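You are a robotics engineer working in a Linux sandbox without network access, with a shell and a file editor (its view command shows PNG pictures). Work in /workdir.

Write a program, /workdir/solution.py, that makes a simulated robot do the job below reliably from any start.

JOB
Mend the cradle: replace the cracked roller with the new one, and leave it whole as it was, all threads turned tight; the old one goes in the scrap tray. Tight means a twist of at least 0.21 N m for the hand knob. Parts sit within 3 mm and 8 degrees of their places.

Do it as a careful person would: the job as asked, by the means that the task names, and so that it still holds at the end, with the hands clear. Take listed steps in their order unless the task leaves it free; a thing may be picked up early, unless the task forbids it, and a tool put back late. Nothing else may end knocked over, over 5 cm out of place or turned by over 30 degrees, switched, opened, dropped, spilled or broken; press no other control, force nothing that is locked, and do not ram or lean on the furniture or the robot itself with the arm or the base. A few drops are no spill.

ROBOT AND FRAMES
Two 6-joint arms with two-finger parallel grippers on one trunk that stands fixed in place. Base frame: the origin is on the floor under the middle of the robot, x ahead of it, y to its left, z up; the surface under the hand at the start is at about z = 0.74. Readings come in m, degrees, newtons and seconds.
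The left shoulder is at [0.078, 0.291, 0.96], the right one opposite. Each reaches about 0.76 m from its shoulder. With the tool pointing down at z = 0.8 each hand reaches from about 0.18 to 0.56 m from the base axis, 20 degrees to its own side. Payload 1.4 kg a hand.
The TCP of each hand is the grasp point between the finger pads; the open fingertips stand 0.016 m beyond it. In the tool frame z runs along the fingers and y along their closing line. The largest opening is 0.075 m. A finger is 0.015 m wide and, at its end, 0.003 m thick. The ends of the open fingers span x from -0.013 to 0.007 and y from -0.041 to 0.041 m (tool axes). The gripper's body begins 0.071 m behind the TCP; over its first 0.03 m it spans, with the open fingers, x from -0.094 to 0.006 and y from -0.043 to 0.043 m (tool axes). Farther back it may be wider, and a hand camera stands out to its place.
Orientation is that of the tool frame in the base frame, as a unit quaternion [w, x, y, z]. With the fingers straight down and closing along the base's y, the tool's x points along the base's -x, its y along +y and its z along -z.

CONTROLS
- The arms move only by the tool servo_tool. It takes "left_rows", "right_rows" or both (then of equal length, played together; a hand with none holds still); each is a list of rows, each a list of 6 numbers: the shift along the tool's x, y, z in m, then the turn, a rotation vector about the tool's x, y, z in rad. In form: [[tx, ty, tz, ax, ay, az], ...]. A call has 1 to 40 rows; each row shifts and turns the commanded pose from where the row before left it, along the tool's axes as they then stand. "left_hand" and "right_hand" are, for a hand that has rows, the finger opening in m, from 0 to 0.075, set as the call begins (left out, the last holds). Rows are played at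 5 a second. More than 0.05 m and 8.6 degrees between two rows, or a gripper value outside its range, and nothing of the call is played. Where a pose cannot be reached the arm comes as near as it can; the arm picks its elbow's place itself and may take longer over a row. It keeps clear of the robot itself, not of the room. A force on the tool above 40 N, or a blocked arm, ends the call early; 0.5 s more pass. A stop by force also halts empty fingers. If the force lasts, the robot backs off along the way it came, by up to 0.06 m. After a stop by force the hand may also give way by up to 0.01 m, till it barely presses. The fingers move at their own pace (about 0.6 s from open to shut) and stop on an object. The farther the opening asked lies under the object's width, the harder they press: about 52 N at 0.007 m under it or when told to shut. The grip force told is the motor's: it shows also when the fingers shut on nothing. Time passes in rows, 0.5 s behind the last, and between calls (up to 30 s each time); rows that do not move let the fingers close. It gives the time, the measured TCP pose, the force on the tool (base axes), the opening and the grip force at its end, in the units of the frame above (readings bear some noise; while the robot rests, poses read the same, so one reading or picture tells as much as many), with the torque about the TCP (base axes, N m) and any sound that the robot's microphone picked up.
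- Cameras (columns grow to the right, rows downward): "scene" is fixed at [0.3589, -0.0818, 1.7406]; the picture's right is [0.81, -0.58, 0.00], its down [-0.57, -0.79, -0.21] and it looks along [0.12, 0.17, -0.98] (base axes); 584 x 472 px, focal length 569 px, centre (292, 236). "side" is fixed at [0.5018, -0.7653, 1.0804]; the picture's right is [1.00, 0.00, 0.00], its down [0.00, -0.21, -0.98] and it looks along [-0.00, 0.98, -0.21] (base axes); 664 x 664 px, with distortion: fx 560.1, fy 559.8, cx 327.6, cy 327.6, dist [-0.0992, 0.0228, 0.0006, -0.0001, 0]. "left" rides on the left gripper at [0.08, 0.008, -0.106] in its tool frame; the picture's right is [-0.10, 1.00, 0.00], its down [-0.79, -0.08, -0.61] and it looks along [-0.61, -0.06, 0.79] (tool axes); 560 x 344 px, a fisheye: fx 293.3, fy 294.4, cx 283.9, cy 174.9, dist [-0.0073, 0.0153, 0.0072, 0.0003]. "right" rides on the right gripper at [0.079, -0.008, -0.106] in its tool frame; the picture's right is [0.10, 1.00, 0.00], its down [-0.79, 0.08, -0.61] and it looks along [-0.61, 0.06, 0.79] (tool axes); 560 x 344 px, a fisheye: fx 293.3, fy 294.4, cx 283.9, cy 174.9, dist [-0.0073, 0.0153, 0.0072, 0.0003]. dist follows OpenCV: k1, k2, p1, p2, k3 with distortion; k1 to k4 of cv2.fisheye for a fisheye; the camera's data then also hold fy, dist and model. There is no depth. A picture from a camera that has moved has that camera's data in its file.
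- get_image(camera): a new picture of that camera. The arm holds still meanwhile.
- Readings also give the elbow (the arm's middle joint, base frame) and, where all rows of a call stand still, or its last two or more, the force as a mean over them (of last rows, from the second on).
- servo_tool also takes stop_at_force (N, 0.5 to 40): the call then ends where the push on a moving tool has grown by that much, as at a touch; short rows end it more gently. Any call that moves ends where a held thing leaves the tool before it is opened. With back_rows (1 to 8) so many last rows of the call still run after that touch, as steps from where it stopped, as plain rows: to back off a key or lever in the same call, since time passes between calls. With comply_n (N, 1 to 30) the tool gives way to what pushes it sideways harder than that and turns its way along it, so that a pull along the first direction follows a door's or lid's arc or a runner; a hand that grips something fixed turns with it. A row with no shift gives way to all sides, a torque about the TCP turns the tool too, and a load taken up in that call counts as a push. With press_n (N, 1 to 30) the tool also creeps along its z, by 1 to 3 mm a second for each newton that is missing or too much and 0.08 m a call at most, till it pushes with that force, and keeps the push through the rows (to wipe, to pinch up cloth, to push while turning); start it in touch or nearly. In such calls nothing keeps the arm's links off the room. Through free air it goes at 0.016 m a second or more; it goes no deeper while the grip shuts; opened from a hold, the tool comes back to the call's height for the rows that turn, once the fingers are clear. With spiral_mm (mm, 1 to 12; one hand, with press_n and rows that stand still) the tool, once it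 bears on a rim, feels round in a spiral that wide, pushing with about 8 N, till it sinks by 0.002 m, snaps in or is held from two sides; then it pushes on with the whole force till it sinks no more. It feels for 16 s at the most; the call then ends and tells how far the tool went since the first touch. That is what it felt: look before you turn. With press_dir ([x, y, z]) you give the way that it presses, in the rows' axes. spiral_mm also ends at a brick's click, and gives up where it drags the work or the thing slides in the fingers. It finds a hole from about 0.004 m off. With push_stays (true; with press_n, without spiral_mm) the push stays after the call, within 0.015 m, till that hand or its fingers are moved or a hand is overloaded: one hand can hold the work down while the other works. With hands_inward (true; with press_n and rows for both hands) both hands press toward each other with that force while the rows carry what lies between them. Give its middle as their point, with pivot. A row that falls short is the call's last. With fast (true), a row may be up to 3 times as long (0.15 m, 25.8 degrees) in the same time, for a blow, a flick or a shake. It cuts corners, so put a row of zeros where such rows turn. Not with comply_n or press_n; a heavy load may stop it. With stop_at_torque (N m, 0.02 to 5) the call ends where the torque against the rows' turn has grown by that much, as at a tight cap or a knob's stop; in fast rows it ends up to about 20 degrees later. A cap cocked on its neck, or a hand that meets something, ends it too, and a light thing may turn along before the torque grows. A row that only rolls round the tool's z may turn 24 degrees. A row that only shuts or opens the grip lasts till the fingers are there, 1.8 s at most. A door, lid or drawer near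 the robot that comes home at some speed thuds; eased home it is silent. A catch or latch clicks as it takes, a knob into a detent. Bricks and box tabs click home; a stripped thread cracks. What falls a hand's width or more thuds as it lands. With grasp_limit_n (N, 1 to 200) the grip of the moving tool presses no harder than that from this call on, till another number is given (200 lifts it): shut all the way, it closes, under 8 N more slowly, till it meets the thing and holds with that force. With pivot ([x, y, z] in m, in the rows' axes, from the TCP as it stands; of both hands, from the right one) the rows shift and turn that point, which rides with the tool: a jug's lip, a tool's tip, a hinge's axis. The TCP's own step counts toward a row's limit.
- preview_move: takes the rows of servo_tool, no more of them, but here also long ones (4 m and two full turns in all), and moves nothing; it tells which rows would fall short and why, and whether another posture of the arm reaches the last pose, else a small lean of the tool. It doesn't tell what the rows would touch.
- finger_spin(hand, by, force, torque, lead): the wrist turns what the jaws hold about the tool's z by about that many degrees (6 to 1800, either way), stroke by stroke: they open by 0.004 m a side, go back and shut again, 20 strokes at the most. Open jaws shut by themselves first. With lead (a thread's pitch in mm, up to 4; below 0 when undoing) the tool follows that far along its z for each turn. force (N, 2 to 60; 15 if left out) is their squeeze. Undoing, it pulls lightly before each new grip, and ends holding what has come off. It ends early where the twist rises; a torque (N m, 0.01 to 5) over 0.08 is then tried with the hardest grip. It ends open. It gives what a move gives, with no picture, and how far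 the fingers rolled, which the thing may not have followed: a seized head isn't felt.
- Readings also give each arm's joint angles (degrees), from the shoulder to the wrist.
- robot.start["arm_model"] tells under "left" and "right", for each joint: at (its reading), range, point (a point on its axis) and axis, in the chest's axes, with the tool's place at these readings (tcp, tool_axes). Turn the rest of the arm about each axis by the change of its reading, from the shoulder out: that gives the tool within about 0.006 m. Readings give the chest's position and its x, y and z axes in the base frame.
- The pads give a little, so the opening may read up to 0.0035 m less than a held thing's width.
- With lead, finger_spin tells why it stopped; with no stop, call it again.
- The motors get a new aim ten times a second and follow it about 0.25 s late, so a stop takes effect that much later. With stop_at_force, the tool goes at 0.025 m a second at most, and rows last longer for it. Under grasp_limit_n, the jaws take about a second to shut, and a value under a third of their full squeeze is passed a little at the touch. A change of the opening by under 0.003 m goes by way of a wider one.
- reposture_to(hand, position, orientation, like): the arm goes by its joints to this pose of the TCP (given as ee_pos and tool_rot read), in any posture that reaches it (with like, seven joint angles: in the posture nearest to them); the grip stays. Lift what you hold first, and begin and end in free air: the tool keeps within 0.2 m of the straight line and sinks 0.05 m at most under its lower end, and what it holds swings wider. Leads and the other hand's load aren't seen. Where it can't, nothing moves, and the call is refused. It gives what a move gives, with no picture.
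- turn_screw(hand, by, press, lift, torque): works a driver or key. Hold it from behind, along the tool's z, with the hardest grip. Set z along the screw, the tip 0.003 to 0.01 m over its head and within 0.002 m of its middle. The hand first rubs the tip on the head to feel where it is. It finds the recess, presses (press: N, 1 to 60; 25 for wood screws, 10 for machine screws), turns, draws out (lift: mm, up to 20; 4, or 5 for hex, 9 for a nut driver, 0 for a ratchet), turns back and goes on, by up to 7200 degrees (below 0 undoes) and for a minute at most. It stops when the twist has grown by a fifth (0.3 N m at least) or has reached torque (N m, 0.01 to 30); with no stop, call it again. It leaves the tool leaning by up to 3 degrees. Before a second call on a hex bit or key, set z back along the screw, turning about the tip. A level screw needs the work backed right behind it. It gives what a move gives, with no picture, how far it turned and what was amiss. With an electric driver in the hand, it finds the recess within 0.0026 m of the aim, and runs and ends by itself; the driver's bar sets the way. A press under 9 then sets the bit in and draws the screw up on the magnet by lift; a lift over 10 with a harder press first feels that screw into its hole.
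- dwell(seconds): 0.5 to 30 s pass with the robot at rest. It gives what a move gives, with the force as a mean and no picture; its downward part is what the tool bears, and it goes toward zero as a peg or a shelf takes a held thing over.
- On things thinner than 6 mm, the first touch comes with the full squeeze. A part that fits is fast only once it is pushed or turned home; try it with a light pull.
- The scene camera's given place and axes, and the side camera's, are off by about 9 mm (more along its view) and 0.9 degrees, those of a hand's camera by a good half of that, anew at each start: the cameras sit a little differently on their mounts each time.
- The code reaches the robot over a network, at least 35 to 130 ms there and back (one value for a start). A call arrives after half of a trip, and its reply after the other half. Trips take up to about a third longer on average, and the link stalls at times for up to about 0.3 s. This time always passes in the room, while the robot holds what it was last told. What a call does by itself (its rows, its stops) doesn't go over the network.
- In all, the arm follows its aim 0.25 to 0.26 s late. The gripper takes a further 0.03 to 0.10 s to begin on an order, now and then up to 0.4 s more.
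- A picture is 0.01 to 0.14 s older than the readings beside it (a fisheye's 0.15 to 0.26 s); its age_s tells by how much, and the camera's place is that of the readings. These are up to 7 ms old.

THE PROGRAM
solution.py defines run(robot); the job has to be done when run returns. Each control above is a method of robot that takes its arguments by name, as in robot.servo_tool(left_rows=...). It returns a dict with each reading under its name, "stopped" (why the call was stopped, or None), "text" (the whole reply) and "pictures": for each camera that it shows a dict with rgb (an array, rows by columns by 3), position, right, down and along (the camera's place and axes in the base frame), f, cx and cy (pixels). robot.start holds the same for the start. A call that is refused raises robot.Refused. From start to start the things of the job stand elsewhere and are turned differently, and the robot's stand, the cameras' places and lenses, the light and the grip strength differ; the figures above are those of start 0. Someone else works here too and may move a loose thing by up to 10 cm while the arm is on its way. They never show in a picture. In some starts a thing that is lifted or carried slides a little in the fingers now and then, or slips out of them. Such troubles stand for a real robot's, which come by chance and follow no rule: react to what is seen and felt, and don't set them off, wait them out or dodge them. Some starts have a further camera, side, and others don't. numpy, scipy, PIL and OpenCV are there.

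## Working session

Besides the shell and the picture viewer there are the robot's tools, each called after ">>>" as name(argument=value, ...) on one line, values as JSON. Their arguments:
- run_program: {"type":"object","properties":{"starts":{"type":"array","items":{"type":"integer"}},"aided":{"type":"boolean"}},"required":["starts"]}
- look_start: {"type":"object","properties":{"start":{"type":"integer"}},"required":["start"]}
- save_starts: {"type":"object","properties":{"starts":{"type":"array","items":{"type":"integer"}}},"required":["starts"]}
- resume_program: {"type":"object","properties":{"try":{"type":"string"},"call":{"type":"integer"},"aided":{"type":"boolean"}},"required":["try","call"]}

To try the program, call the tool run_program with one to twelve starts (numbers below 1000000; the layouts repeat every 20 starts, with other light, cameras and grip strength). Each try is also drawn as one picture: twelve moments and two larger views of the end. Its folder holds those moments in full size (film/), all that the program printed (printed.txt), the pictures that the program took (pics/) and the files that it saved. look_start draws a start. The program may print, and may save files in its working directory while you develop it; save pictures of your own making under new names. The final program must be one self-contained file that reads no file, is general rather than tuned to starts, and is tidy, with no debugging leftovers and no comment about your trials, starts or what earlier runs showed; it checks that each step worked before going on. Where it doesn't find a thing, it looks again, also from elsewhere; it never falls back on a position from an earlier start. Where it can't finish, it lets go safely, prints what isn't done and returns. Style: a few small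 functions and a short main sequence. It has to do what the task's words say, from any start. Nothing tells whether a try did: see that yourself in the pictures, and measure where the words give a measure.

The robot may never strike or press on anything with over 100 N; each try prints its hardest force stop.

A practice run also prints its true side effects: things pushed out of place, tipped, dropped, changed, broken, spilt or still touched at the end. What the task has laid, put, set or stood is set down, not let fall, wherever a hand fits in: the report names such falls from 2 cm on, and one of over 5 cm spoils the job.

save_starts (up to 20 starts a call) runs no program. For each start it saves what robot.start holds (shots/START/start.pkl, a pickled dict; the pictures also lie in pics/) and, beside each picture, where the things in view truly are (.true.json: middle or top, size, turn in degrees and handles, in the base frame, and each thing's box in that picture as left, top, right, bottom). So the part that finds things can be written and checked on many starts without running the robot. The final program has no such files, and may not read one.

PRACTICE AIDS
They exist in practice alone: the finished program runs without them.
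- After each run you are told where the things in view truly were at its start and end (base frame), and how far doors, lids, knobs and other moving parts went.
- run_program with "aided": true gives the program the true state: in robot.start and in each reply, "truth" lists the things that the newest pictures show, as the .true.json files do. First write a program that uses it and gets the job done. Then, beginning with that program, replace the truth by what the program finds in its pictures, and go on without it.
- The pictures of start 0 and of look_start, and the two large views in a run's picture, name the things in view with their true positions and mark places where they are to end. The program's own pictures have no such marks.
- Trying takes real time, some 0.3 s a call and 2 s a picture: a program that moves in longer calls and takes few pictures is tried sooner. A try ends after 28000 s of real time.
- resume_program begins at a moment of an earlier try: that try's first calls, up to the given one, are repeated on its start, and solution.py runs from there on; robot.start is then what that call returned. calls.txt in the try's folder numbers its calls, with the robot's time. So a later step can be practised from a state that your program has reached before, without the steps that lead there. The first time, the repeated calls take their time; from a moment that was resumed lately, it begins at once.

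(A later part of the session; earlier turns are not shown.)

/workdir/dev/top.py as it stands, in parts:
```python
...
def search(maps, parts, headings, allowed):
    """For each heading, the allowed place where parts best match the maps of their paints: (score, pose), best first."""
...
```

```bash
cd /workdir/dev && cat moves.py knobs.py
```

```text
# ------------------------------------------------------------------ getting about

def ladder(arm, q, top):
    """The postures straight above q, up to a height."""
    T = arm.true.forward(q)
    return [q] + arm.postures([shift(z=z) @ T for z in np.arange(top - T[2, 3], 0.003, -0.025)[::-1]], q)


def bowed(arm, start, end, inward):
    """The postures from one to another, with the tool drawn in towards the shoulder on the way."""
    across = np.linspace(start, end, 9)
    tools, bow = arm.true.forward(across), inward * np.sin(np.linspace(0, np.pi, 9))[:, None]
    tools[:, :2, 3] -= unit(tools[:, :2, 3] - arm.true.points[0, :2]) * bow
    return arm.true.solve(tools, across, beyond=0.03)[0][::2] if inward else across[::8]


def travel(bench, arm, T, chain=None, **options):
    """Bring the tool to the pose T: up, across as low as is safe, and down."""
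    for other in bench.arms:
        if other is not arm and not chain:
            park(bench, other)
    goal, margin, ways = (chain or arm.true).solve(T)[0], 0.03 if bench.hands else 0.06, []
    hull = np.vstack([hand_hull(OPEN)] + [corners(placed(load.at, load.parts)) for load in bench.held(arm)])
    for level in np.arange(min(arm.pose[2, 3], T[2, 3]), 1.08, 0.012):
        up, down = ladder(arm, arm.q, level), ladder(arm, goal, level)
        for inward in (0, 0.05, 0.1, 0.15, 0.2):
            across = bowed(arm, up[-1], down[-1], inward)
            q = ndimage.zoom(across, (25 / len(across), 1), order=1)
            gap = min(bench.clearance(arm, q, hull).min(), apply(arm.true.forward(q), hull)[..., 2].min() - TABLE, margin)
            ways.append((level + inward / 4 + 2000 * (margin - gap) ** 2, [*up[1:], *across, *down[::-1], *[goal] * 3]))
            ways[-1] += (level, inward, gap)  #D
        if min(way[0] for way in ways) < level + 0.012:
            break
    say("   travel", arm.side, np.array(min(ways, key=lambda way: way[0])[2:]) * 1000, T[:3, 3] * 1000)  #D
    arm.follow(min(ways, key=lambda way: way[0])[1], **options)
    say("      arrived", err(arm.pose, T)) if bench.held(arm) else 0  #D


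def park(bench, arm):
    """Fold an arm to its side, out of the other's way and out of the scene camera's view."""
    if not arm.parked:
        shoulder = arm.told.points[0]
        T = shift(*shoulder[:2], 1.02) @ yawed(80 * np.sign(shoulder[1])) @ shift(0.22) @ pointing(0)
        travel(bench, arm, T, arm.told)
        arm.parked = True


def viewpoint(bench, arm, point, back, extra=0, yaw=0, lean=0):
    """A tool pose from which the hand's camera sees a point, tilted no more than the reach asks for."""
    target = shift(*point)
    tools = np.array([target @ pointing(arm.true.azimuth(target), tilt + extra, lean) @ yawed(yaw * share) @ shift(z=-back)
                      for share in (1, 0.6, 0.3) for tilt in [*range(0, 60, 3), *range(-3, -40, -3)]])
    tools[:, 2, 3] = tools[:, 2, 3].clip(TABLE + 0.15)
    q, ok = arm.true.solve(tools)
    ok &= (q[:, 2] > 0.5) & (bench.clearance(arm, q, hand_hull(OPEN)) > 0.04)
    return tools[np.argmax(ok)] if ok.any() else None


def calibrate(bench, arm):
    """Learn how the arm really stands, from up to six pictures of the cradle; tells whether the arm is of use."""
    arm.true, cradle, shots = Chain(bench.robot.start, arm.side), bench.cradle.at, []
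    for x, *way in ((0, 0.13, 5, 0, 0), (0, 0.1, 0, 0, -15), (0.06, 0.11, 0, 45, 0), (-0.05, 0.08, 10, 70, 0),
                    (0, 0.1, 25, 0, 15), (-0.05, 0.09, 10, -70, 0), (0.05, 0.14, 15, -40, 10), (0, 0.16, 15, 35, -10)):
        T = viewpoint(bench, arm, apply(cradle, [x, 0, DECK]), *way)
        if T is not None and len(shots) < 6:
            travel(bench, arm, T)
            shots.append((hand_picture(arm), arm.posture))
    if len(shots) < 4:
        return False
    arm.mount = find_mount(arm, [shot for shot, _ in shots])
    model, sightings, worst = bench.model(bench.cradle), [], np.inf
    for shot, q in shots:
        view, expected = hand_view(arm, shot, arm.true.forward(q)), cradle
        if not sightings:
            expected = spot(view, model, heading(cradle[:, 0]) + np.arange(-12, 13, 4), around(cradle, 0.08))[0][1]
        found = fit(view, expected, model, (0.02, 0.02, 0.02, 5, 5, 5), span=45)
        say("   cal %.2f" % found.share(), err(found.pose, cradle))  #D
        globals()["shot"](view, found)  #D
        if found.share() > 0.55:
            sightings.append((q, cradle @ inverse(found.pose) @ arm.true.forward(q)))
            worst = fit_joints(arm, sightings)
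    if worst > 6 and len(sightings) > 4:
        worst = fit_joints(arm, min(combinations(sightings, len(sightings) - 1), key=lambda some: fit_joints(arm, some)))
    say("calib", arm.side, len(sightings), round(worst, 1), np.degrees(arm.true.rest - arm.told.rest), arm.true.base[:3, 3] * 1000)  #D
    if len(sightings) < 4 or worst > 12:
        arm.true = Chain(bench.robot.start, arm.side)
        raise Trouble(f"the {arm.side} hand's pictures of the cradle do not agree")
    return True


def seek(bench, thing, lost):
    """Look for a lost thing with the hands' cameras: over where it was last, then all round."""
    outlooks = [(arm, apply(shift(*arm.true.points[0, :2], TABLE) @ yawed(angle), [reach, 0, 0]))
                for arm in bench.hands or bench.arms for reach in (0.35, 0.55) for angle in (0, -35, 35, -70, 70)]
    if thing.at is not None:
        last = np.r_[thing.at[:2, 3], TABLE]
        outlooks = sorted(outlooks + [(arm, last) for arm in bench.hands], key=lambda outlook: np.linalg.norm(outlook[1] - last))
    for arm, point in outlooks:
        T = viewpoint(bench, arm, point, 0.2)
        if T is not None:
            travel(bench, arm, T, opening=OPEN)
            view = hand_view(arm, hand_picture(arm), arm.pose)
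            view.hiding += bench.leaflet + [bench.trunk] + bench.solids(lost + [bench.tray])
            bench.find(view, thing, 0.4, lost)
            if thing not in lost:
                return
    raise Trouble(f"the {thing.name} is nowhere to be seen")


# ------------------------------------------------------------------ taking, laying and fitting things

def reach_for(bench, arm, thing, grasp):
    """Bring the open fingers round a thing, looking at it on the way."""
    travel(bench, arm, thing.pose @ grasp @ shift(z=-0.06), opening=thing.opening)
    bench.look(arm, thing, span=45)
    arm.land(thing.pose @ grasp @ shift(z=-0.028), within=0.004)
    bench.look(arm, thing)
    arm.land(thing.pose @ grasp, tries=3)


def take(bench, arm, thing, grasp):
    say("take", thing.name, arm.side, grasp[:3, 3] * 1000, "tool z", (thing.pose @ grasp)[:3, 2], versus(bench, thing))  #D
    reach_for(bench, arm, thing, grasp)
    arm.grip(0)
    say("   width", arm.width, versus(bench, thing))  #D
    check_grip(arm, thing)
    thing.at, thing.holder = inverse(grasp), arm
    lifted = shift(z=0.035) @ arm.pose
    arm.rise(0.035, step=0.005)
    say("   risen", err(arm.pose, lifted))  #D
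    arm.land(lifted, within=0.004, lever=0.1, tries=3)
    bench.look(arm)
    say("   lifted", versus(bench, thing))  #D


def let_go(arm, thing):
    arm.release(thing.opening)
    arm.follow(arm.line(arm.pose @ shift(z=-0.035)))


def best_turn(bench, thing, goals):
    """The goal, turned in a way that makes no difference to the thing, that suits the hand that holds it best."""
    goals = goals[:, None] @ thing.turns
    return best_of(strain(bench, thing.holder, goals @ inverse(thing.at), thing.opening), f"put the {thing.name} there")


def set_down(bench, thing, *places):
    """Lower a held thing onto a place right under it or, if it comes to rest too high there, onto the next. Let go,
    and see that it stays."""
    arm = thing.holder
    for place in places:
        arm.land(shift(z=0.012) @ place @ inverse(thing.at), within=0.004, tries=2)
        arm.settle(0.03)
        check_grip(arm, thing)
        height = thing.pose[2, 3] - place[2, 3]
        if height < 0.003:
            break
    if height > 0.015:
        raise Trouble(f"something is in the way under the {thing.name}")
    thing.at, thing.holder = upright(thing.pose, place[2, 3]), None
    let_go(arm, thing)
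    say("   laid", thing.name, "dz %.1f" % (height * 1000), versus(bench, thing))  #D
    bench.look(arm, thing, span=24)


def lay(bench, thing, place):
    travel(bench, thing.holder, shift(z=0.03) @ place @ inverse(thing.at))
    thing.holder.still()
    set_down(bench, thing, place)


def lay_aside(bench, thing):
    """Lay a held thing on the free place that suits its hand best."""
    places, costs = free_places(bench, thing)
    places = places[:, None] @ thing.turns[::3]
    costs = costs[:, None] + strain(bench, thing.holder, places @ inverse(thing.at), thing.opening)
    lay(bench, thing, places[best_of(costs, f"put the {thing.name} aside")])


def clear_away(bench, thing):
    """Lift a thing off the cradle, if that is where it lies, and lay it on the table."""
    if not thing.on_table:
        arm, grasp, _ = plan_aside(bench, thing)
        take(bench, arm, thing, grasp)
        lay_aside(bench, thing)


def bring_near(bench, thing, goals):
    """Move a thing to a free place from which some hand can take it to one of the goals."""
    picks, puts = pick_costs(bench, thing, thing.pose, bench.hands), put_costs(bench, thing, goals, bench.hands)
    hand, grasp = best_of(picks, f"reach the {thing.name}")
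    take(bench, bench.hands[hand], thing, thing.grasps[grasp])
    places, costs = free_places(bench, thing)
    ways = np.transpose(np.unravel_index(np.argsort(puts + thing.awkward, axis=None)[:20], puts.shape))
    costs = costs + np.min([puts[hand, grasp] + strain(bench, bench.hands[hand], places @ thing.grasps[grasp], thing.opening)
                            for hand, grasp in ways], axis=0)
    best = np.argsort(costs)[:300]
    places = places[best, None] @ thing.turns[::3]
    costs = costs[best, None] + strain(bench, thing.holder, places @ inverse(thing.at), thing.opening)
    lay(bench, thing, places[best_of(costs, f"bring the {thing.name} nearer")])


def carry_costs(bench, thing, goals):
    return pick_costs(bench, thing, thing.pose, bench.hands) + put_costs(bench, thing, goals, bench.hands)


def fetch(bench, thing, goals):
    """Take a thing so that the same hand can bring it to one of the goals."""
    costs = carry_costs(bench, thing, goals)
    if not np.isfinite(costs).any():
        bring_near(bench, thing, goals)
        costs = carry_costs(bench, thing, goals)
    hand, grasp = best_of(costs, f"carry the {thing.name} to its place")
    take(bench, bench.hands[hand], thing, thing.grasps[grasp])


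def hover(bench, thing, turn):
    """Bring a held thing, by sight, to just short of going into its seat."""
    arm, (clear, mouth), lever = thing.holder, thing.heights, np.linalg.norm(thing.feet[0])

    def over_seat(height):
        return shift(z=height) @ bench.seat(thing) @ turn @ inverse(thing.at)

    travel(bench, arm, over_seat(clear + 0.02))
    for height, within, span in ((clear + 0.008, 0.003, 30), (clear, 0.002, 15), (mouth, 0.001, 15)):
        bench.look(arm, bench.cradle, span)
        arm.land(over_seat(height), within, lever, tries=6)
    say("   above", err(thing.pose, bench.seat(thing) @ turn), "true", in_cradle(bench, thing))  #D


def insert(bench, thing, turn):
    """Fit a held roller or frame into its seat in the cradle."""
    arm = thing.holder
    for _ in range(5):
        hover(bench, thing, turn)
        for lower in (lambda: arm.settle(0.03), arm.feel_for_hole):
            lower()
            bench.look(arm, bench.cradle)
            heights = (apply(thing.pose, thing.feet) - apply(bench.seat(thing) @ turn, thing.feet))[:, 2]
            say("   down", heights * 1000, "true", in_cradle(bench, thing))  #D
            if heights.max() < 0.008:
                return
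        arm.rise(0.025)
    raise Trouble(f"the {thing.name} does not go into its place")

# ------------------------------------------------------------------ the hand knobs

def arc(arm, axis, tilt, start, end, step, rise=0.0):
    """The postures that take the fingers round a knob from one heading to another."""
    shares = np.linspace(0, 1, int(np.ceil(abs(end - start) / step)) + 1)[1:]
    return arm.postures([shift(z=rise * s) @ axis @ knob_grasps([start + (end - start) * s], [tilt])[0] for s in shares])


def knob_axis(knob):
    return shift(*knob.pose[:3, 3])


def swing(knob, strokes, start, end):
    """Open the fingers and take them round the knob to the start of a stroke."""
    arm, over = strokes.arm, shift(z=0.012) @ knob_axis(knob)
    arm.grip(knob.opening)
    arm.follow(arc(arm, over, strokes.tilt, start, start + (end - start) / 100, strokes.step)
               + arc(arm, over, strokes.tilt, start, end, strokes.step), pace=20)
    arm.land(knob_axis(knob) @ knob_grasps([end], [strokes.tilt])[0], within=0.003, tries=3)


def engage(bench, knob, strokes, end):
    """Bring the open fingers round a knob on its stud, at this end of the strokes."""
    middle = (strokes.low + strokes.high) / 2
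    reach_for(bench, strokes.arm, knob, inverse(knob.pose) @ knob_axis(knob) @ knob_grasps([middle], [strokes.tilt])[0])
    swing(knob, strokes, middle, end)


def unscrew(bench, knob):
    """Turn a knob off its stud and lay it on the table."""
    if knob.holder is not bench.cradle:
        return clear_away(bench, knob)
    strokes = plan_strokes(bench, knob)
    arm, span, grasp = strokes.arm, strokes.high - strokes.low, knob_grasps([0], [strokes.tilt])[0]
    engage(bench, knob, strokes, strokes.low)
    for _ in range(int(10 * 360 / span)):
        rise = PITCH * span / 360 * (knob.at[2, 3] < DECK + THREAD)
        arm.grip(0)
        arm.follow(arc(arm, knob_axis(knob), strokes.tilt, strokes.low, strokes.high, strokes.step, rise), pace=20)
        check_grip(arm, knob)
        knob.at = shift(z=rise) @ knob.at
        say("   stroke", arm.width, err(arm.pose, knob_axis(knob) @ knob_grasps([strokes.high], [strokes.tilt])[0]), "true", in_cradle(bench, knob))  #D
        if knob.at[2, 3] > DECK + THREAD - PITCH / 4 and arm.pull((knob_axis(knob) @ grasp)[2, 3]):
            knob.at, knob.holder = inverse(grasp), arm
            bench.look(arm)
            return lay_aside(bench, knob)
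        swing(knob, strokes, strokes.high, strokes.low)
    raise Trouble("a hand knob does not come off")


def short_of_thread(bench, knob):
    """Where the held knob is seen to be from the start of its thread; None if it is there. How far it is from
    the camera is the least sure."""
    arm = knob.holder
    bench.look(arm, bench.cradle)
    miss, ray = (knob.pose - bench.seat(knob))[:3, 3] - THREAD * UP, unit((knob.pose - arm.pose @ inverse(arm.mount))[:3, 3])
    say("   down", miss * 1000, "perp %.1f" % (np.linalg.norm(np.cross(miss, ray)) * 1000), "true", in_cradle(bench, knob))  #D
    return miss if np.linalg.norm(np.cross(miss, ray)) > 0.002 or abs(miss[2]) > 0.004 else None


def start_thread(bench, knob):
    """Set a knob down just short of its stud's middle, slide it on, and turn it till it holds against a light pull."""
    if knob.holder is bench.cradle:
        return
    strokes = plan_strokes(bench, knob)
    arm, grasps = strokes.arm, knob_grasps(range(0, 360, 15), [strokes.tilt])
    take(bench, arm, knob, grasps[best_of(strain(bench, arm, knob.pose @ grasps, knob.opening), "reach the hand knob")])
    outward = arm.true.azimuth(bench.seat(knob))
    start = np.clip(outward, strokes.low + 30, strokes.high)
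    for aside in (0, 0, 0.0012, -0.0012):
        hover(bench, knob, yawed(outward - heading(bench.cradle.at[:, 0])) @ shift(-0.003, aside)
              @ yawed(start - outward + 90 - heading(inverse(knob.at)[:, 1])))
        arm.settle(0.023)
        miss = short_of_thread(bench, knob)
        if miss is not None:
            arm.sweep(0.007 - miss @ yawed(outward)[:3, 0])
            arm.settle(0.006)
            say("   swept", "true", in_cradle(bench, knob))  #D
        axis = shift(*bench.seat(knob)[:3, 3] + THREAD * UP)
        arm.follow(arc(arm, axis, strokes.tilt, start, strokes.low, 8, -0.002))
        say("   turned", "true", in_cradle(bench, knob))  #D
        if not arm.pull((axis @ grasps[0])[2, 3]):
            bench.fitted(knob)
            return let_go(arm, knob)
    raise Trouble("a hand knob does not go onto its stud")


def tighten(bench, knob):
    """Turn a knob down its stud: in long strokes, then in short steps, and in very short ones once the twist grows,
    till it is well past what the job asks for."""
    strokes = plan_strokes(bench, knob)
    arm, now, turned, twists = strokes.arm, strokes.high, 0, [0.08] * 3
    engage(bench, knob, strokes, now)
    while turned < 9 * 360:
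        if now < strokes.low + 3:
            swing(knob, strokes, now, strokes.high)
            now = strokes.high
        if arm.opening:
            arm.grip(0)
        step = 4 if twists[-1] > np.median(twists) + 0.1 else 60 if knob.at[2, 3] > DECK + PITCH else 18
        step = min(step, now - strokes.low)
        arm.follow(arc(arm, knob_axis(knob), strokes.tilt, now, now - step, 8, -PITCH * step / 360))
        check_grip(arm, knob)
        now, turned, knob.at = now - step, turned + step, shift(z=max(-PITCH * step / 360, DECK - knob.at[2, 3])) @ knob.at
        twists.append(arm.twist)
        say("   stroke %.0f now %.0f lag %.1f twist %.2f" % (step, now, (heading(arm.pose[:, 1]) - now) % 180 - 90, arm.twist), arm.width, "true", in_cradle(bench, knob), versus(bench, bench.cradle))  #D
        if twists[-1] > np.median(twists) + 0.33:
            say("   tight", turned, np.array(twists[-12:]), np.median(twists), "true", in_cradle(bench, knob))  #D
            return let_go(arm, knob)
    raise Trouble("a hand knob does not get tight")
```

```bash
cd /workdir/dev && cat job.py rec.py mk.sh hb.py ovs.py ev.py nn.sh
```

```text
# ------------------------------------------------------------------ the job

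def get_ready(bench):
    """Find the things and calibrate the arms that can get at the cradle."""
    bench.survey()
    hands = [arm for arm in bench.arms if np.linalg.norm((bench.cradle.at[:3, 3] - arm.told.points[0])[:2]) < 0.66]
    bench.hands = [arm for arm in hands if calibrate(bench, arm)]
    if not bench.hands:
        raise Trouble("the cradle is out of reach")
    bench.tray_first = bench.tray.at


def room_from_trunk(bench, places):
    """How far a roller that is lowered to these places stays from the trunk."""
    return apply(inverse(bench.trunk.at) @ places, bench.old.feet)[..., 0].min(-1) - SLAB.box[1, 0]


def draw_tray_out(bench):
    """If the tray stands under the trunk, draw it a little way out by its rim."""
    tray, first = bench.tray, bench.tray_first
    way = (apply(first, [0, 0.043 * np.sign(first[0, 1]), 0]) - tray.at[:3, 3]) * [1, 1, 0]
    if room_from_trunk(bench, tray.at) < 0.012 and 0.015 < np.linalg.norm(way) < 0.05:
        hand, grasp = best_of(pick_costs(bench, tray, tray.at, bench.hands), "reach the scrap tray")
        arm = bench.hands[hand]
        reach_for(bench, arm, tray, tray.grasps[grasp])
        arm.grip(0.01)
        arm.follow(arm.line(shift(*way) @ arm.pose, 0.005))
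        tray.at = shift(*way) @ tray.at
        let_go(arm, tray)
        bench.survey()


def lay_out(bench):
    """Keep a place free for the frame. If the new roller can only be had by an awkward grasp, lay it where it can
    be taken well."""
    clear_away(bench, bench.new)
    bench.kept = grown(under(placed(plan_aside(bench, bench.frame)[2], bench.frame.parts)), 0.02)
    goals = shift(z=0.02) @ bench.seat(bench.new)[None]
    say("   direct %.1f" % carry_costs(bench, bench.new, goals).min())  #D
    if carry_costs(bench, bench.new, goals).min() > 5:
        bring_near(bench, bench.new, goals)


def in_tray(bench):
    old = inverse(bench.tray.at) @ bench.old.pose
    return (abs(old[:2, 3]) < 0.04).all() and abs(old[1, 1]) > 0.8


def scrap_old_roller(bench):
    old = bench.old
    if in_tray(bench):
        return
    spots = np.array([shift(x, y, old.height + 0.004) for x, y in [(0, 0), *circle(0.011, 4)]])
    room = room_from_trunk(bench, bench.tray.at @ spots)
    goals = spots[room >= min(0.025, room.max())]
    fetch(bench, old, bench.tray.at @ goals)
    index, turn = best_turn(bench, old, bench.tray.at @ goals)
    travel(bench, old.holder, shift(z=0.06) @ bench.tray.at @ goals[index] @ old.turns[turn] @ inverse(old.at))
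    bench.look(old.holder, bench.tray, span=45)
    set_down(bench, old, *(bench.tray.at @ spot @ old.turns[turn] for spot in (goals[index], spots[0])))
    if not in_tray(bench):
        raise Trouble("the cracked roller is not in the tray")


def put_back(bench, thing):
    """Fit the new roller or the frame into the cradle."""
    fetch(bench, thing, bench.seat(thing)[None])
    arm = thing.holder
    insert(bench, thing, thing.turns[best_turn(bench, thing, bench.seat(thing)[None])[1]])
    bench.fitted(thing)
    let_go(arm, thing)
    say("   put", in_cradle(bench, thing))  #D


def look_over(bench):
    """With the hands clear, see that the cradle is whole and that the cracked roller still lies in the tray."""
    bench.survey()
    if not in_tray(bench):
        scrap_old_roller(bench)
        bench.survey()


def free_hand(bench, arm):
    """Get a hand empty and clear. What has slipped out is lost; what does not follow a pull sits in the cradle."""
    for load in bench.held(arm):
        if not load.width[0] < arm.width < load.width[1]:
            load.pass_to(None)
        elif not arm.pull():
            bench.fitted(load)
    if not bench.held(arm) and arm.opening < 0.02:
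        arm.release(min(OPEN, arm.width + 0.014))
    arm.rise(0.03)
    for load in bench.held(arm):
        lay_aside(bench, load)


def attempt(bench, step, *arguments, tries=5):
    """Do a step; after trouble, free the hands, look at the table anew and do it again. Tells whether it got done."""
    for count in range(tries):
        try:
            say("STEP", step.__name__)  #D
            if count:
                for arm in bench.arms:
                    if not arm.parked:
                        free_hand(bench, arm)
                bench.survey()
            step(bench, *arguments)
            return True
        except (Trouble, bench.robot.Refused) as trouble:
            say("TROUBLE", trouble)  #D
            print("Trouble:", trouble)
    return False


def give_up(bench):
    """Put down what the hands hold, if need be where they are, and get them clear."""
    for arm in bench.arms:
        if not arm.parked:
            with suppress(Trouble, bench.robot.Refused):
                free_hand(bench, arm)
            with suppress(Trouble, bench.robot.Refused):
                for load in bench.held(arm):
                    arm.settle(0.3)
                    load.pass_to(None)
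                    let_go(arm, load)
                park(bench, arm)


def job(robot):
    bench = Bench(robot)
    first, second = bench.knobs
    steps = {"find the cradle and its parts": (get_ready,),
             "make the scrap tray ready": (draw_tray_out,),
             "lay the new roller ready": (lay_out,),
             "unscrew the first knob": (unscrew, first),
             "unscrew the second knob": (unscrew, second),
             "lift the frame off": (clear_away, bench.frame),
             "lay the cracked roller in the scrap tray": (scrap_old_roller,),
             "put the new roller in": (put_back, bench.new),
             "put the frame back": (put_back, bench.frame),
             "set the second knob on": (start_thread, second),
             "set the first knob on": (start_thread, first),
             "tighten the first knob": (tighten, first),
             "tighten the second knob": (tighten, second),
             "look the work over": (look_over,)}
    for done, step in enumerate(steps.values()):
        if not attempt(bench, *step):
            give_up(bench)
            print("Not done:", "; ".join(list(steps)[done:]))
            return
    print("The cradle is mended.")

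import pickle, glob, os
np.set_printoptions(precision=2, suppress=True, linewidth=200)
REPLAY = None
class Rec:
    def __init__(s, robot):
        s.robot = robot; s.start = robot.start; s.Refused = robot.Refused; s.notes = []; s.truth = {}; s.t = 0; s.n = 0; s.old = []
        if REPLAY:
            s.old = pickle.load(open(f"/workdir/runs/{REPLAY[0]}/log.pkl", "rb"))[:REPLAY[1] + 1]; s.start = s.old[0][2]
        s.log = [("start", {}, s.start)]
        s.take(s.start)
    def take(s, r):
        s.t = r.get("time_s", s.t)
        if "truth" in r: s.truth = r["truth"]
        if "left_ee_pos" in r: s.last = r
    def __getattr__(s, name):
        def call(**kw):
            s.n += 1
            if s.n < len(s.old):
                n0, kw0, r2 = s.old[s.n]; assert n0 == name, f"replay differs at {s.n}: {n0} {name}"
                s.log.append(s.old[s.n]); r = dict(r2)
                if r.get("pictures"): r["pictures"] = {c: {**p, "rgb": cv2.imdecode(p["rgb"], 1)} for c, p in r["pictures"].items()}
                s.take(r); return r
            r = getattr(s.robot, name)(**kw); s.take(r)
            r2 = dict(r)
            if r.get("pictures"):
                r2["pictures"] = {c: {**p, "rgb": cv2.imencode(".png", p["rgb"], [cv2.IMWRITE_PNG_COMPRESSION, 1])[1]} for c, p in r["pictures"].items()}
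            s.log.append((name, kw, r2))
            if r.get("stopped"): s.say("STOP", r["stopped"])
            return r
        return call
    def say(s, *a):
        s.notes.append(f"[{s.n} {s.t:.0f}s] " + " ".join(str(x) for x in a))
    def dump(s):
        pickle.dump(s.log, open("log.pkl", "wb")); pickle.dump(FITS, open("fits.pkl", "wb")); open("notes.txt", "w").write("\n".join(s.notes) + "\n")
def things(R, name): return [t for t in R.truth if t["name"] == name]
def err(A, B): return np.r_[(A[:3, 3] - B[:3, 3]) * 1000, np.degrees(rotvec(A @ inverse(B)))]
def true_of(bench, thing, T=None):
    names = {"cradle": "roller cradle", "new roller": "roller"}
    c = things(REC, names.get(thing.name, thing.name))
    if not c: return None
    T = thing.pose if T is None else T
    return min(c, key=lambda t: np.linalg.norm(np.array(t["centre"]) - T[:3, 3]))
def versus(bench, thing, T=None):
    T = thing.pose if T is None else T
    t = true_of(bench, thing, T)
    if t is None: return ""
    return "| truth-me %s yaw %.0f foot %.3f tilt %s" % (((np.array(t["centre"][:2]) - T[:2, 3]) * 1000).round(), (t["yaw"] - heading(T[:, 1]) + 180) % 180 - 90, t["foot_top_z"][0], t["tilt"])
def in_cradle(bench, thing):
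    t, c = true_of(bench, thing), true_of(bench, bench.cradle)
    if t is None or c is None: return ""
    yaw = c["yaw"] + 180 * round((heading(bench.cradle.at[:, 0]) - c["yaw"]) / 180)
    p = apply(inverse(shift(*c["centre"][:2], TABLE) @ yawed(yaw) @ bench.seats[thing]), t["centre"]) - [0, 0, {"hand knob": .008, "keeper frame": .015}.get(thing.name, 0)]
    return "%s yaw %.0f tilt %s" % ((p * 1000).round(1), (t["yaw"] - c["yaw"] + 90) % 180 - 90, t["tilt"])
FITS = []
def shot(view, found):
    parts = placed(inverse(view.pose) @ found.pose, found.parts); hiding = placed(inverse(view.pose), view.hiding)
    uv = [view.pixels(visible_outline(view, p, parts + list(hiding))[0]) for p in parts if p.paint]
    FITS.append((REC.n, np.vstack(uv).astype(np.float32)))
def run(robot):
    global say, REC
    R = REC = Rec(robot); say = R.say
    try: job(R)
    except Exception:
        import traceback; R.say(traceback.format_exc()); print(traceback.format_exc().split("\n")[-2][-120:])
    R.dump()
./build.sh head geo chain arm shapes fitting things top eye bench plans moves knobs job rec
# bench state of a run at a call, with the run's own code
from hz import *
import numpy as np,os
os.chdir('/tmp')
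def state(run,upto):
    run=run.replace('/','_start')
    g=boot(f'/workdir/runs/{run}/solution.py'); B=[]
    init=g.Bench.__init__
    def new(s,r): init(s,r); B.append(s)
    g.Bench.__init__=new
    replay(g,run,upto); return g,B[0]
# python ovs.py scale cols run:call run:call ...
exec(open('/workdir/dev/dv.py').read())
sc=float(sys.argv[1]); ims=[]; C={}
for a in sys.argv[3:]:
    run,n=a.split(':'); n=int(n); run=run.replace('/','_start')
    if run not in C: C={run:(pickle.load(open(f'/workdir/runs/{run}/log.pkl','rb')),pickle.load(open(f'/workdir/runs/{run}/fits.pkl','rb')))}
    L,F=C[run]
    while not L[n][2].get('pictures'): n-=1
    p=list(L[n][2]['pictures'].values())[0]; im=cv2.imdecode(p['rgb'],1)[...,::-1]; k0=344/im.shape[0]; s=sc*k0; im=cv2.resize(im,None,fx=s,fy=s,interpolation=cv2.INTER_CUBIC)
    for k,(m,uv) in enumerate([f for f in F if f[0]==n]):
        for u in uv: cv2.circle(im,tuple(((u+.5)*s*16-8).astype(int)),12,[(0,0,255),(255,255,0)][k%2],-1,cv2.LINE_AA,4)
    W,H=int(560*sc),int(344*sc); o=np.zeros((H,W,3),np.uint8); o[:min(H,im.shape[0]),:min(W,im.shape[1])]=im[:H,:W]
    ims.append(cv2.putText(o,f'{run[9:]}:{n}',(5,15),0,.6,(0,0,255),2))
grid(ims,int(sys.argv[2]))
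# python ev.py <run number>: outcome of aided runs from the last truth
import pickle,sys,glob,re,numpy as np
np.set_printoptions(precision=0,suppress=True,linewidth=200)
for d in sorted(glob.glob(f'/workdir/runs/{sys.argv[1]}_start*'),key=lambda d:int(d.split('start')[1])):
    try: N=open(d+'/notes.txt').read().split('\n')
    except: print(d,'no notes'); continue
    tr=[re.sub(r' \d+s\] TROUBLE','',x)[:75] for x in N if 'TROUBLE' in x]
    print(d.split('start')[1],N[-2].split(']')[0],open(d+'/printed.txt').read().strip().split('\n')[-1][:70],'| sweeps',sum('swept' in x for x in N),'sets',sum('turned' in x for x in N),'spirals',sum(' spiral' in x and 'STOP' not in x for x in N),'hovers',sum('above' in x for x in N))
    for t in tr[:int(sys.argv[2]) if len(sys.argv)>2 else 4]: print('      ',t)
#!/bin/bash
# nn.sh run/start from to [pattern to drop]
awk -F'[][ ]' -v a=$2 -v b=$3 '($2>=a && $2<=b)' /workdir/runs/${1/\//_start}/notes.txt | grep -v -E "${4:-land|sink|travel| cal |stroke |STOP|arrived|risen}" | sed -e 's/ [0-9]*s\] */] /' -e 's/  */ /g' | cut -c1-${5:-150}
```

```bash
cd /workdir/dev && cat ed.py hz.py && python ovs.py 1 3 020/11:484 020/11:500 020/15:334 020/15:342 020/15:353; ./nn.sh 020/11 440 520; echo; ./nn.sh 020/15 290 360
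```

```text
def sub(f,a,b,n=1):
    s=open(f).read(); assert s.count(a)>=1,(f,a); open(f,'w').write(s.replace(a,b) if n==0 else s.replace(a,b,n))
def cut(f,a,b,new):
    s=open(f).read(); i=s.index(a); j=s.index(b,i+1) if b else len(s); open(f,'w').write(s[:i]+new+s[j:])
# harness: source of a build, replayed on a run's log
import pickle,sys,types
class Stop(BaseException): pass
def boot(src='/workdir/solution.py'):
    g=types.ModuleType('sol'); sys.modules['sol']=g; exec(open(src).read(),g.__dict__); return g
def replay(g,run,upto=10**6):
    class Rb:
        start=None; Refused=KeyError
        def __getattr__(s,n):
            def f(**k): raise Stop
            return f
    g.REPLAY=(run,upto); R=g.REC=g.Rec(Rb()); g.say=R.say; g.FITS.clear()
    try: g.job(R)
    except Stop: pass
    except g.Trouble as t: print('trouble',t)
    return R
[441] look cradle 0.81 337 [-0.19 0.67 0.46 -0. 0.01 0.06]
[445] width 0.0077 | truth-me [ 4. -7.] yaw -0 foot 0.792 tilt 0
[451] hand keeper frame 0.89 265 [ 1.83 -0.86 0.74 -0.31 0.27 0.36]
[451] lifted | truth-me [ 4. -6.] yaw -0 foot 0.820 tilt 1
[451] plan put the keeper frame aside 3.3
[463] laid keeper frame dz 3.0 | truth-me [11. -6.] yaw -0 foot 0.740 tilt 0
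[467] look keeper frame 0.86 352 [-0.86 0.06 -3.49 0.47 0.52 -0.1 ]
[467] STEP scrap_old_roller
[467] plan carry the cracked roller to its place 1.7
[467] take cracked roller right [-0. 15.04 5.47] tool z [ 0.06 0.25 -0.97] | truth-me [ 3. -6.] yaw -0 foot 0.752 tilt 15
[471] look cradle 0.85 485 [ 0.18 0.54 -0.15 -0.05 -1.06 0.16]
[475] look cradle 0.85 475 [-0.53 0.1 -0. -0.04 0.11 -0. ]
[479] width 0.0352 | truth-me [ 6. -7.] yaw -0 foot 0.752 tilt 16
[484] hand cracked roller 0.36 69 [-3.55 0.23 -4.87 -0.31 0.37 -0.11]
[484] TROUBLE the cracked roller has slid in the fingers
[484] STEP scrap_old_roller
[487] pull 15.9
[490] pull 12.4
[492] short [ 0.42 -1.21 -2.06 1.85 0.85 0.72]
[492] TROUBLE the right arm stopped in row 5 (right hand): the held thing left the tool; the commanded pose is now the measured one
[492] STEP scrap_old_roller
[497] find cradle 0.03 1.76 z 0 | truth-me [ 4. -5.] yaw -0 foot 0.740 tilt 0
[497] find scrap tray 0.03 1.61 z 0 
[497] find cracked roller 0.03 1.57 z 57 | truth-me [ 4. -7.] yaw -1 foot 0.752 tilt 24
[497] find new roller 0.03 1.77 z 24 | truth-me [-0. -7.] yaw -0 foot 0.739 tilt 3
[497] find keeper frame 0.03 1.12 z -0 | truth-me [ 7. -3.] yaw -0 foot 0.740 tilt 0
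[497] find hand knob 0.03 1.89 z 0 | truth-me [ 2. -6.] yaw 41 foot 0.740 tilt 0
[497] find hand knob 0.03 1.82 z 0 | truth-me [ 3. -5.] yaw 21 foot 0.740 tilt 0
[497] plan carry the cracked roller to its place 1.7
[497] take cracked roller right [-0. 15.04 5.47] tool z [ 0.04 0.26 -0.97] | truth-me [ 4. -7.] yaw -1 foot 0.752 tilt 24
[500] look cracked roller 0.38 69 [ 1.14 -6.43 -2.97 -3.05 0.48 -2.46]
[500] TROUBLE the cracked roller is not where it was
[500] STEP scrap_old_roller
[503] find cradle 0.03 1.76 z 0 | truth-me [ 4. -5.] yaw -0 foot 0.740 tilt 0
[503] find scrap tray 0.03 1.62 z 0 
[503] find cracked roller 0.03 1.67 z 57 | truth-me [ 4. -7.] yaw -1 foot 0.752 tilt 24
[503] find new roller 0.03 1.77 z 24 | truth-me [-0. -7.] yaw -0 foot 0.739 tilt 3
[503] find keeper frame 0.03 1.12 z 0 | truth-me [ 7. -3.] yaw -0 foot 0.740 tilt 0
[503] find hand knob 0.03 1.89 z 0 | truth-me [ 2. -6.] yaw -50 foot 0.740 tilt 0
[503] find hand knob 0.03 1.89 z 0 | truth-me [ 3. -5.] yaw -69 foot 0.740 tilt 0
[503] plan carry the cracked roller to its place 1.6
[503] take cracked roller right [-0. 15.04 5.47] tool z [ 0.04 0.26 -0.97] | truth-me [ 4. -7.] yaw -1 foot 0.752 tilt 24
[506] look cracked roller 0.42 69 [ 1.84 -6.84 -3.8 -3.22 0.51 -2.66]
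[506] TROUBLE the cracked roller is not where it was
[506] STEP scrap_old_roller
[509] find cradle 0.03 1.76 z 0 | truth-me [ 4. -5.] yaw -0 foot 0.740 tilt 0
[509] find scrap tray 0.03 1.62 z 0 
[509] find cracked roller 0.03 1.62 z 57 | truth-me [ 4. -7.] yaw -1 foot 0.752 tilt 24
[509] find new roller 0.03 1.78 z 24 | truth-me [-0. -7.] yaw -0 foot 0.739 tilt 3
[509] find keeper frame 0.03 1.13 z -0 | truth-me [ 7. -3.] yaw -0 foot 0.740 tilt 0
[509] find hand knob 0.03 1.88 z 0 | truth-me [ 2. -6.] yaw 41 foot 0.740 tilt 0
[509] find hand knob 0.03 1.84 z 0 | truth-me [ 3. -5.] yaw 20 foot 0.740 tilt 0
[509] plan carry the cracked roller to its place 1.7
[509] take cracked roller right [-0. 15.04 5.47] tool z [ 0.04 0.26 -0.97] | truth-me [ 4. -7.] yaw -1 foot 0.752 tilt 24
[512] look cracked roller 0.39 70 [ 2.21 -6.34 -3.25 -3.94 0.65 -1.76]
[512] TROUBLE the cracked roller is not where it was

[292] hand keeper frame 0.76 295 [ 0.4 -0.44 2.39 -0.36 0.98 0.36]
[292] lifted | truth-me [ 23. -14.] yaw 1 foot 0.823 tilt 1
[292] plan put the keeper frame aside 5.0
[305] laid keeper frame dz -2.2 | truth-me [ 23. -10.] yaw 1 foot 0.740 tilt 0
[308] look keeper frame 0.90 337 [-2.12 -2.37 1.15 -0.39 -0.66 0.05]
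[308] STEP scrap_old_roller
[308] plan carry the cracked roller to its place 1.3
[308] take cracked roller left [-0. -1. 6.] tool z [ 0.01 0. -1. ] | truth-me [ 23. -15.] yaw 1 foot 0.752 tilt 15
[313] look cradle 0.92 509 [ 0.71 -1.6 0.2 -0.7 -0.12 0.05]
[317] look cradle 0.86 470 [-0.43 -0.92 0.15 -0.2 0.01 0.06]
[319] width 0.0322 | truth-me [ 23. -14.] yaw 1 foot 0.752 tilt 15
[324] short [ 0.7 2.41 1.38 -0.87 -0.18 1.09]
[324] TROUBLE the left arm stopped in row 9 (left hand): the held thing left the tool; the commanded pose is now the measured one
[324] STEP scrap_old_roller
[330] find cradle 0.03 1.71 z 0 | truth-me [ 21. -16.] yaw 1 foot 0.740 tilt 0
[330] find scrap tray 0.03 1.52 z 0 
[330] find cracked roller 0.03 1.45 z 57 | truth-me [ 24. -16.] yaw 12 foot 0.751 tilt 27
[330] find new roller 0.03 1.80 z 24 | truth-me [ 22. -11.] yaw 1 foot 0.741 tilt 1
[330] find keeper frame 0.03 0.96 z 0 | truth-me [ 22. -11.] yaw 0 foot 0.740 tilt 0
[330] find hand knob 0.03 1.84 z -0 | truth-me [ 22. -19.] yaw -66 foot 0.740 tilt 0
[330] find hand knob 0.03 1.83 z 0 | truth-me [ 18. -16.] yaw -22 foot 0.740 tilt 0
[330] plan carry the cracked roller to its place 1.6
[330] take cracked roller left [-0. 3.04 5.47] tool z [ 0.24 0.11 -0.97] | truth-me [ 24. -16.] yaw 12 foot 0.751 tilt 27
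[334] look cracked roller 0.39 80 [-5.64 0.26 -1.78 -1.66 3.71 -0.48]
[334] TROUBLE the cracked roller is not where it was
[334] STEP scrap_old_roller
[338] find cradle 0.03 1.70 z 0 | truth-me [ 21. -16.] yaw 1 foot 0.740 tilt 0
[338] find scrap tray 0.03 1.52 z 0 
[338] find cracked roller 0.03 1.51 z 57 | truth-me [ 24. -16.] yaw 12 foot 0.751 tilt 27
[338] find new roller 0.03 1.80 z 24 | truth-me [ 22. -11.] yaw 1 foot 0.741 tilt 1
[338] find keeper frame 0.03 0.97 z 0 | truth-me [ 22. -11.] yaw 0 foot 0.740 tilt 0
[338] find hand knob 0.03 1.69 z 0 | truth-me [ 22. -17.] yaw 24 foot 0.740 tilt 0
[338] find hand knob 0.03 1.84 z 0 | truth-me [ 18. -16.] yaw 68 foot 0.740 tilt 0
[338] plan carry the cracked roller to its place 1.6
[338] take cracked roller left [-0. 3.04 5.47] tool z [ 0.24 0.1 -0.97] | truth-me [ 24. -16.] yaw 12 foot 0.751 tilt 27
[342] look cracked roller 0.43 87 [ 2.32 1.45 -1.51 -3.88 8.79 2.47]
[342] TROUBLE the cracked roller is not where it was
[342] STEP scrap_old_roller
[346] find cradle 0.03 1.71 z 0 | truth-me [ 21. -16.] yaw 1 foot 0.740 tilt 0
[346] find scrap tray 0.03 1.52 z 0 
[346] find cracked roller 0.03 1.50 z 57 | truth-me [ 24. -15.] yaw 12 foot 0.751 tilt 27
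[346] find new roller 0.03 1.80 z 24 | truth-me [ 22. -11.] yaw 1 foot 0.741 tilt 1
[346] find keeper frame 0.03 0.98 z 0 | truth-me [ 22. -11.] yaw 0 foot 0.740 tilt 0
[346] find hand knob 0.03 1.85 z -0 | truth-me [ 22. -19.] yaw -65 foot 0.740 tilt 0
[346] find hand knob 0.03 1.82 z 0 | truth-me [ 18. -16.] yaw -21 foot 0.740 tilt 0
[346] plan carry the cracked roller to its place 1.6
[346] take cracked roller left [-0. 3.04 5.47] tool z [ 0.24 0.1 -0.97] | truth-me [ 24. -15.] yaw 12 foot 0.751 tilt 27
[350] look cracked roller 0.55 88 [ 1.63 0.25 -0.82 -4.15 9.46 2.53]
[353] look cracked roller 0.85 100 [ 0.75 -1.92 5.46 -1.82 4.62 2.28]
[357] TROUBLE something is in the way of the left hand
[357] STEP scrap_old_roller
```

View /workdir/v/a.png

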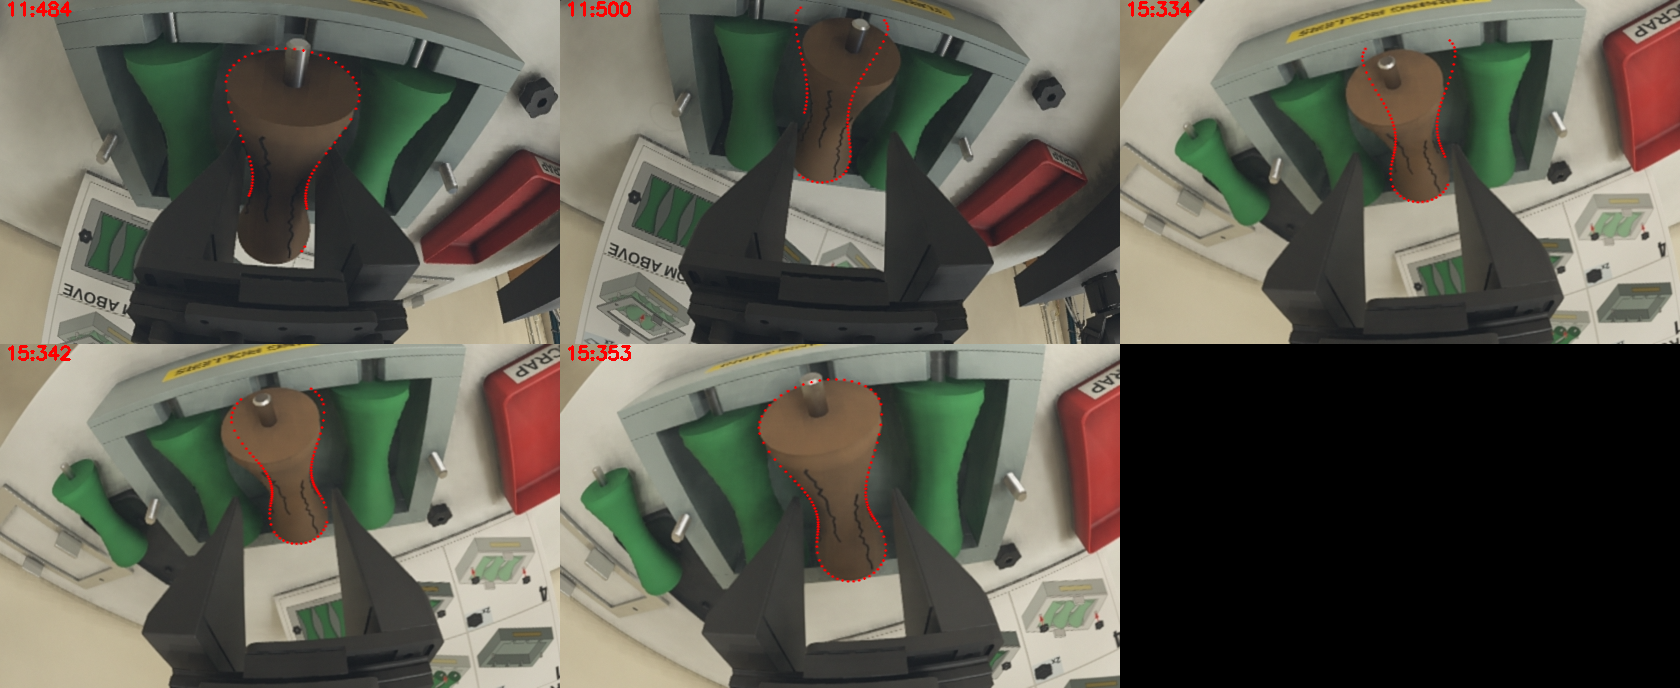

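```bash
cd /workdir/runs && for d in 01[2-9]_* 020_*; do [ -f $d/notes.txt ] && awk -v d=$d '/STEP/{s=$4} / take /{t=$4" "$5; n=$1} /TROUBLE.*(left the tool|slid in|not on the)/{print d, s, "| last take", n, t, "|", $1, substr($0, index($0,"TROUBLE")+8, 45)}' $d/notes.txt; done | cut -c1-170; ls -d 01[2-9]_* 020_* | wc -l
```

```text
013_start1 scrap_old_roller | last take [187 cracked roller | [195 the fingers are not on the cracked roller
013_start1 scrap_old_roller | last take [200 cracked roller | [206 the fingers are not on the cracked roller
013_start1 scrap_old_roller | last take [211 cracked roller | [217 the fingers are not on the cracked roller
013_start1 scrap_old_roller | last take [222 cracked roller | [228 the fingers are not on the cracked roller
013_start1 scrap_old_roller | last take [233 cracked roller | [239 the fingers are not on the cracked roller
013_start11 screw_on | last take [360 hand knob | [391 the fingers are not on the hand knob
013_start11 screw_on | last take [360 hand knob | [430 the fingers are not on the hand knob
013_start3 lay_new_roller_ready | last take [28 new roller | [35 the fingers are not on the new roller
013_start3 unscrew | last take [40 new roller | [88 the fingers are not on the hand knob
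013_start3 scrap_old_roller | last take [313 cracked roller | [320 the fingers are not on the cracked roller
013_start3 scrap_old_roller | last take [325 cracked roller | [332 the fingers are not on the cracked roller
013_start3 scrap_old_roller | last take [337 cracked roller | [344 the fingers are not on the cracked roller
013_start3 scrap_old_roller | last take [349 cracked roller | [355 the fingers are not on the cracked roller
013_start3 scrap_old_roller | last take [360 cracked roller | [366 the fingers are not on the cracked roller
013_start7 screw_on | last take [283 hand knob | [334 the fingers are not on the hand knob
013_start7 screw_on | last take [283 hand knob | [359 the fingers are not on the hand knob
013_start9 unscrew | last take   | [63 the fingers are not on the hand knob
013_start9 unscrew | last take   | [88 the fingers are not on the hand knob
013_start9 unscrew | last take   | [108 the fingers are not on the hand knob
016_start0 lay_new_roller_ready | last take [28 new roller | [39 the right arm stopped in row 9 (right hand): 
016_start11 scrap_old_roller | last take [371 cracked roller | [385 the right arm stopped in row 9 (right hand): 
016_start12 put_back | last take [398 new roller | [426 the new roller has slid in the fingers
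016_start14 screw_on | last take [520 hand knob | [568 the fingers are not on the hand knob
016_start3 lay_new_roller_ready | last take [41 new roller | [53 the right arm stopped in row 5 (right hand): 
016_start3 screw_on | last take [656 hand knob | [690 the fingers are not on the hand knob
016_start3 screw_on | last take [656 hand knob | [705 the fingers are not on the hand knob
016_start3 screw_on | last take [656 hand knob | [721 the fingers are not on the hand knob
016_start3 screw_on | last take [656 hand knob | [737 the fingers are not on the hand knob
016_start3 screw_on | last take [656 hand knob | [753 the fingers are not on the hand knob
016_start8 screw_on | last take [524 hand knob | [599 the left arm stopped in row 5 (left hand): th
016_start8 screw_on | last take [524 hand knob | [615 the fingers are not on the hand knob
016_start8 screw_on | last take [524 hand knob | [632 the fingers are not on the hand knob
016_start8 screw_on | last take [524 hand knob | [648 the fingers are not on the hand knob
016_start8 screw_on | last take [524 hand knob | [669 the left arm stopped in row 8 (left hand): th
019_start9 unscrew | last take   | [266 the fingers are not on the hand knob
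019_start9 unscrew | last take   | [285 the fingers are not on the hand knob
019_start9 unscrew | last take   | [305 the fingers are not on the hand knob
019_start9 unscrew | last take   | [323 the fingers are not on the hand knob
019_start9 unscrew | last take   | [344 the fingers are not on the hand knob
020_start0 lay_out | last take [45 new roller | [58 the fingers are not on the new roller
020_start11 scrap_old_roller | last take [467 cracked roller | [484 the cracked roller has slid in the fingers
020_start11 scrap_old_roller | last take [467 cracked roller | [492 the right arm stopped in row 5 (right hand): 
020_start13 start_thread | last take [650 hand knob | [685 the hand knob has slid in the fingers
020_start15 scrap_old_roller | last take [308 cracked roller | [324 the left arm stopped in row 9 (left hand): th
020_start3 put_back | last take [539 new roller | [554 the left arm stopped in row 10 (left hand): t
020_start3 start_thread | last take [1039 hand knob | [1057 the left arm stopped in row 13 (left hand): t
020_start3 start_thread | last take [1062 hand knob | [1073 the fingers are not on the hand knob
020_start3 start_thread | last take [1078 hand knob | [1089 the fingers are not on the hand knob
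020_start6 scrap_old_roller | last take [316 cracked roller | [329 the right arm stopped in row 7 (right hand): 
020_start8 start_thread | last take [502 hand knob | [511 the fingers are not on the hand knob
50
```

```bash
cd /workdir/runs && grep -h " hand " 016_*/notes.txt 017_*/notes.txt 018_*/notes.txt 019_*/notes.txt 020_*/notes.txt 2>/dev/null | grep -E "\] +hand " | python3 -c "
import sys,re,numpy as np
np.set_printoptions(precision=1,suppress=True,linewidth=200)
for l in sys.stdin:
    m=re.search(r'hand (.*?) (\d\.\d\d) (\d+) \[(.*)\]',l)
    if not m: continue
    v=np.array(m[4].split(),float)
    if 'knob' not in m[1] and (np.linalg.norm(v[:3])>3.5 or abs(v[3:]).max()>5 or float(m[2])<.55): print(m[1],m[2],m[3],v)
" | head -70
```

```text
keeper frame 0.91 277 [ 2.4 -1.   3.3 -0.1  0.   0.1]
cracked roller 0.48 71 [-0.4  0.  -1.  -0.   1.1  0.3]
cracked roller 0.51 71 [ 0.3  0.1  0.2 -0.1 -1.   0. ]
new roller 0.85 71 [ 4.1  0.  -1.2  0.8  2.5  0.5]
new roller 0.89 44 [ 5.  -0.1 -3.7 -0.4  5.9 -0.2]
new roller 0.85 40 [1.2 0.  1.9 0.  5.2 0. ]
new roller 0.23 15 [ 0.2  0.1 -0.   0.2 -0.1  0.1]
new roller 0.85 47 [-0.2 -0.  -0.3  0.4 -5.7  0.2]
new roller 0.97 40 [ 0.8 -0.1  0.6  0.2 22.2  0.1]
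new roller 0.88 40 [ 4.2 -0.  -4.2 -0.1 -1.1 -0. ]
new roller 0.85 60 [-3.3  0.   3.3 -0.  -0.4 -0. ]
keeper frame 0.91 259 [ 3.4 -0.8 -0.6  0.1 -0.   0.2]
keeper frame 0.82 261 [-3.9 -0.3  3.8  0.6  0.4  0.2]
keeper frame 0.67 272 [ 2.1 -0.5  2.1  0.8  5.8  0.8]
keeper frame 0.74 180 [ 0.9  0.5 -5.  -0.1  3.4 -0.5]
new roller 0.80 39 [-3.   0.1  3.1  0.1 -0.8  0.1]
cracked roller 0.51 70 [ 0.1  0.1  0.7 -0.1 -0.4 -0.1]
keeper frame 0.82 285 [ 4.2 -0.9  0.2  0.2  0.1 -0.5]
new roller 0.81 80 [-1.7 -0.  -4.9 -1.2  0.7 -0.7]
new roller 0.97 40 [ 1.8 -0.   4.1 -1.1 -0.  -0.3]
cracked roller 0.36 69 [-3.5  0.2 -4.9 -0.3  0.4 -0.1]
keeper frame 0.88 247 [ 4.5  0.3 -3.6  1.4  0.6  0.2]
new roller 0.96 57 [ 1.7 -0.1  3.6 -0.   0.6 -0.1]
cracked roller 0.50 72 [ 0.5  0.2 -2.1 -0.2  0.8  1. ]
cracked roller 0.78 49 [  1.4   0.3  -2.1  -0.4 -11.4   1. ]
keeper frame 0.62 247 [-3.7  0.   4.3  1.5  6.3  0.2]
keeper frame 0.91 217 [  3.7   0.4  -5.8  -0.  -11.9  -0.5]
keeper frame 0.88 161 [-0.7  0.5 -3.5  1.8 -1.9  0.2]
cracked roller 0.52 54 [ 0.6 -0.  -2.9  0.   1.2  0.1]
```

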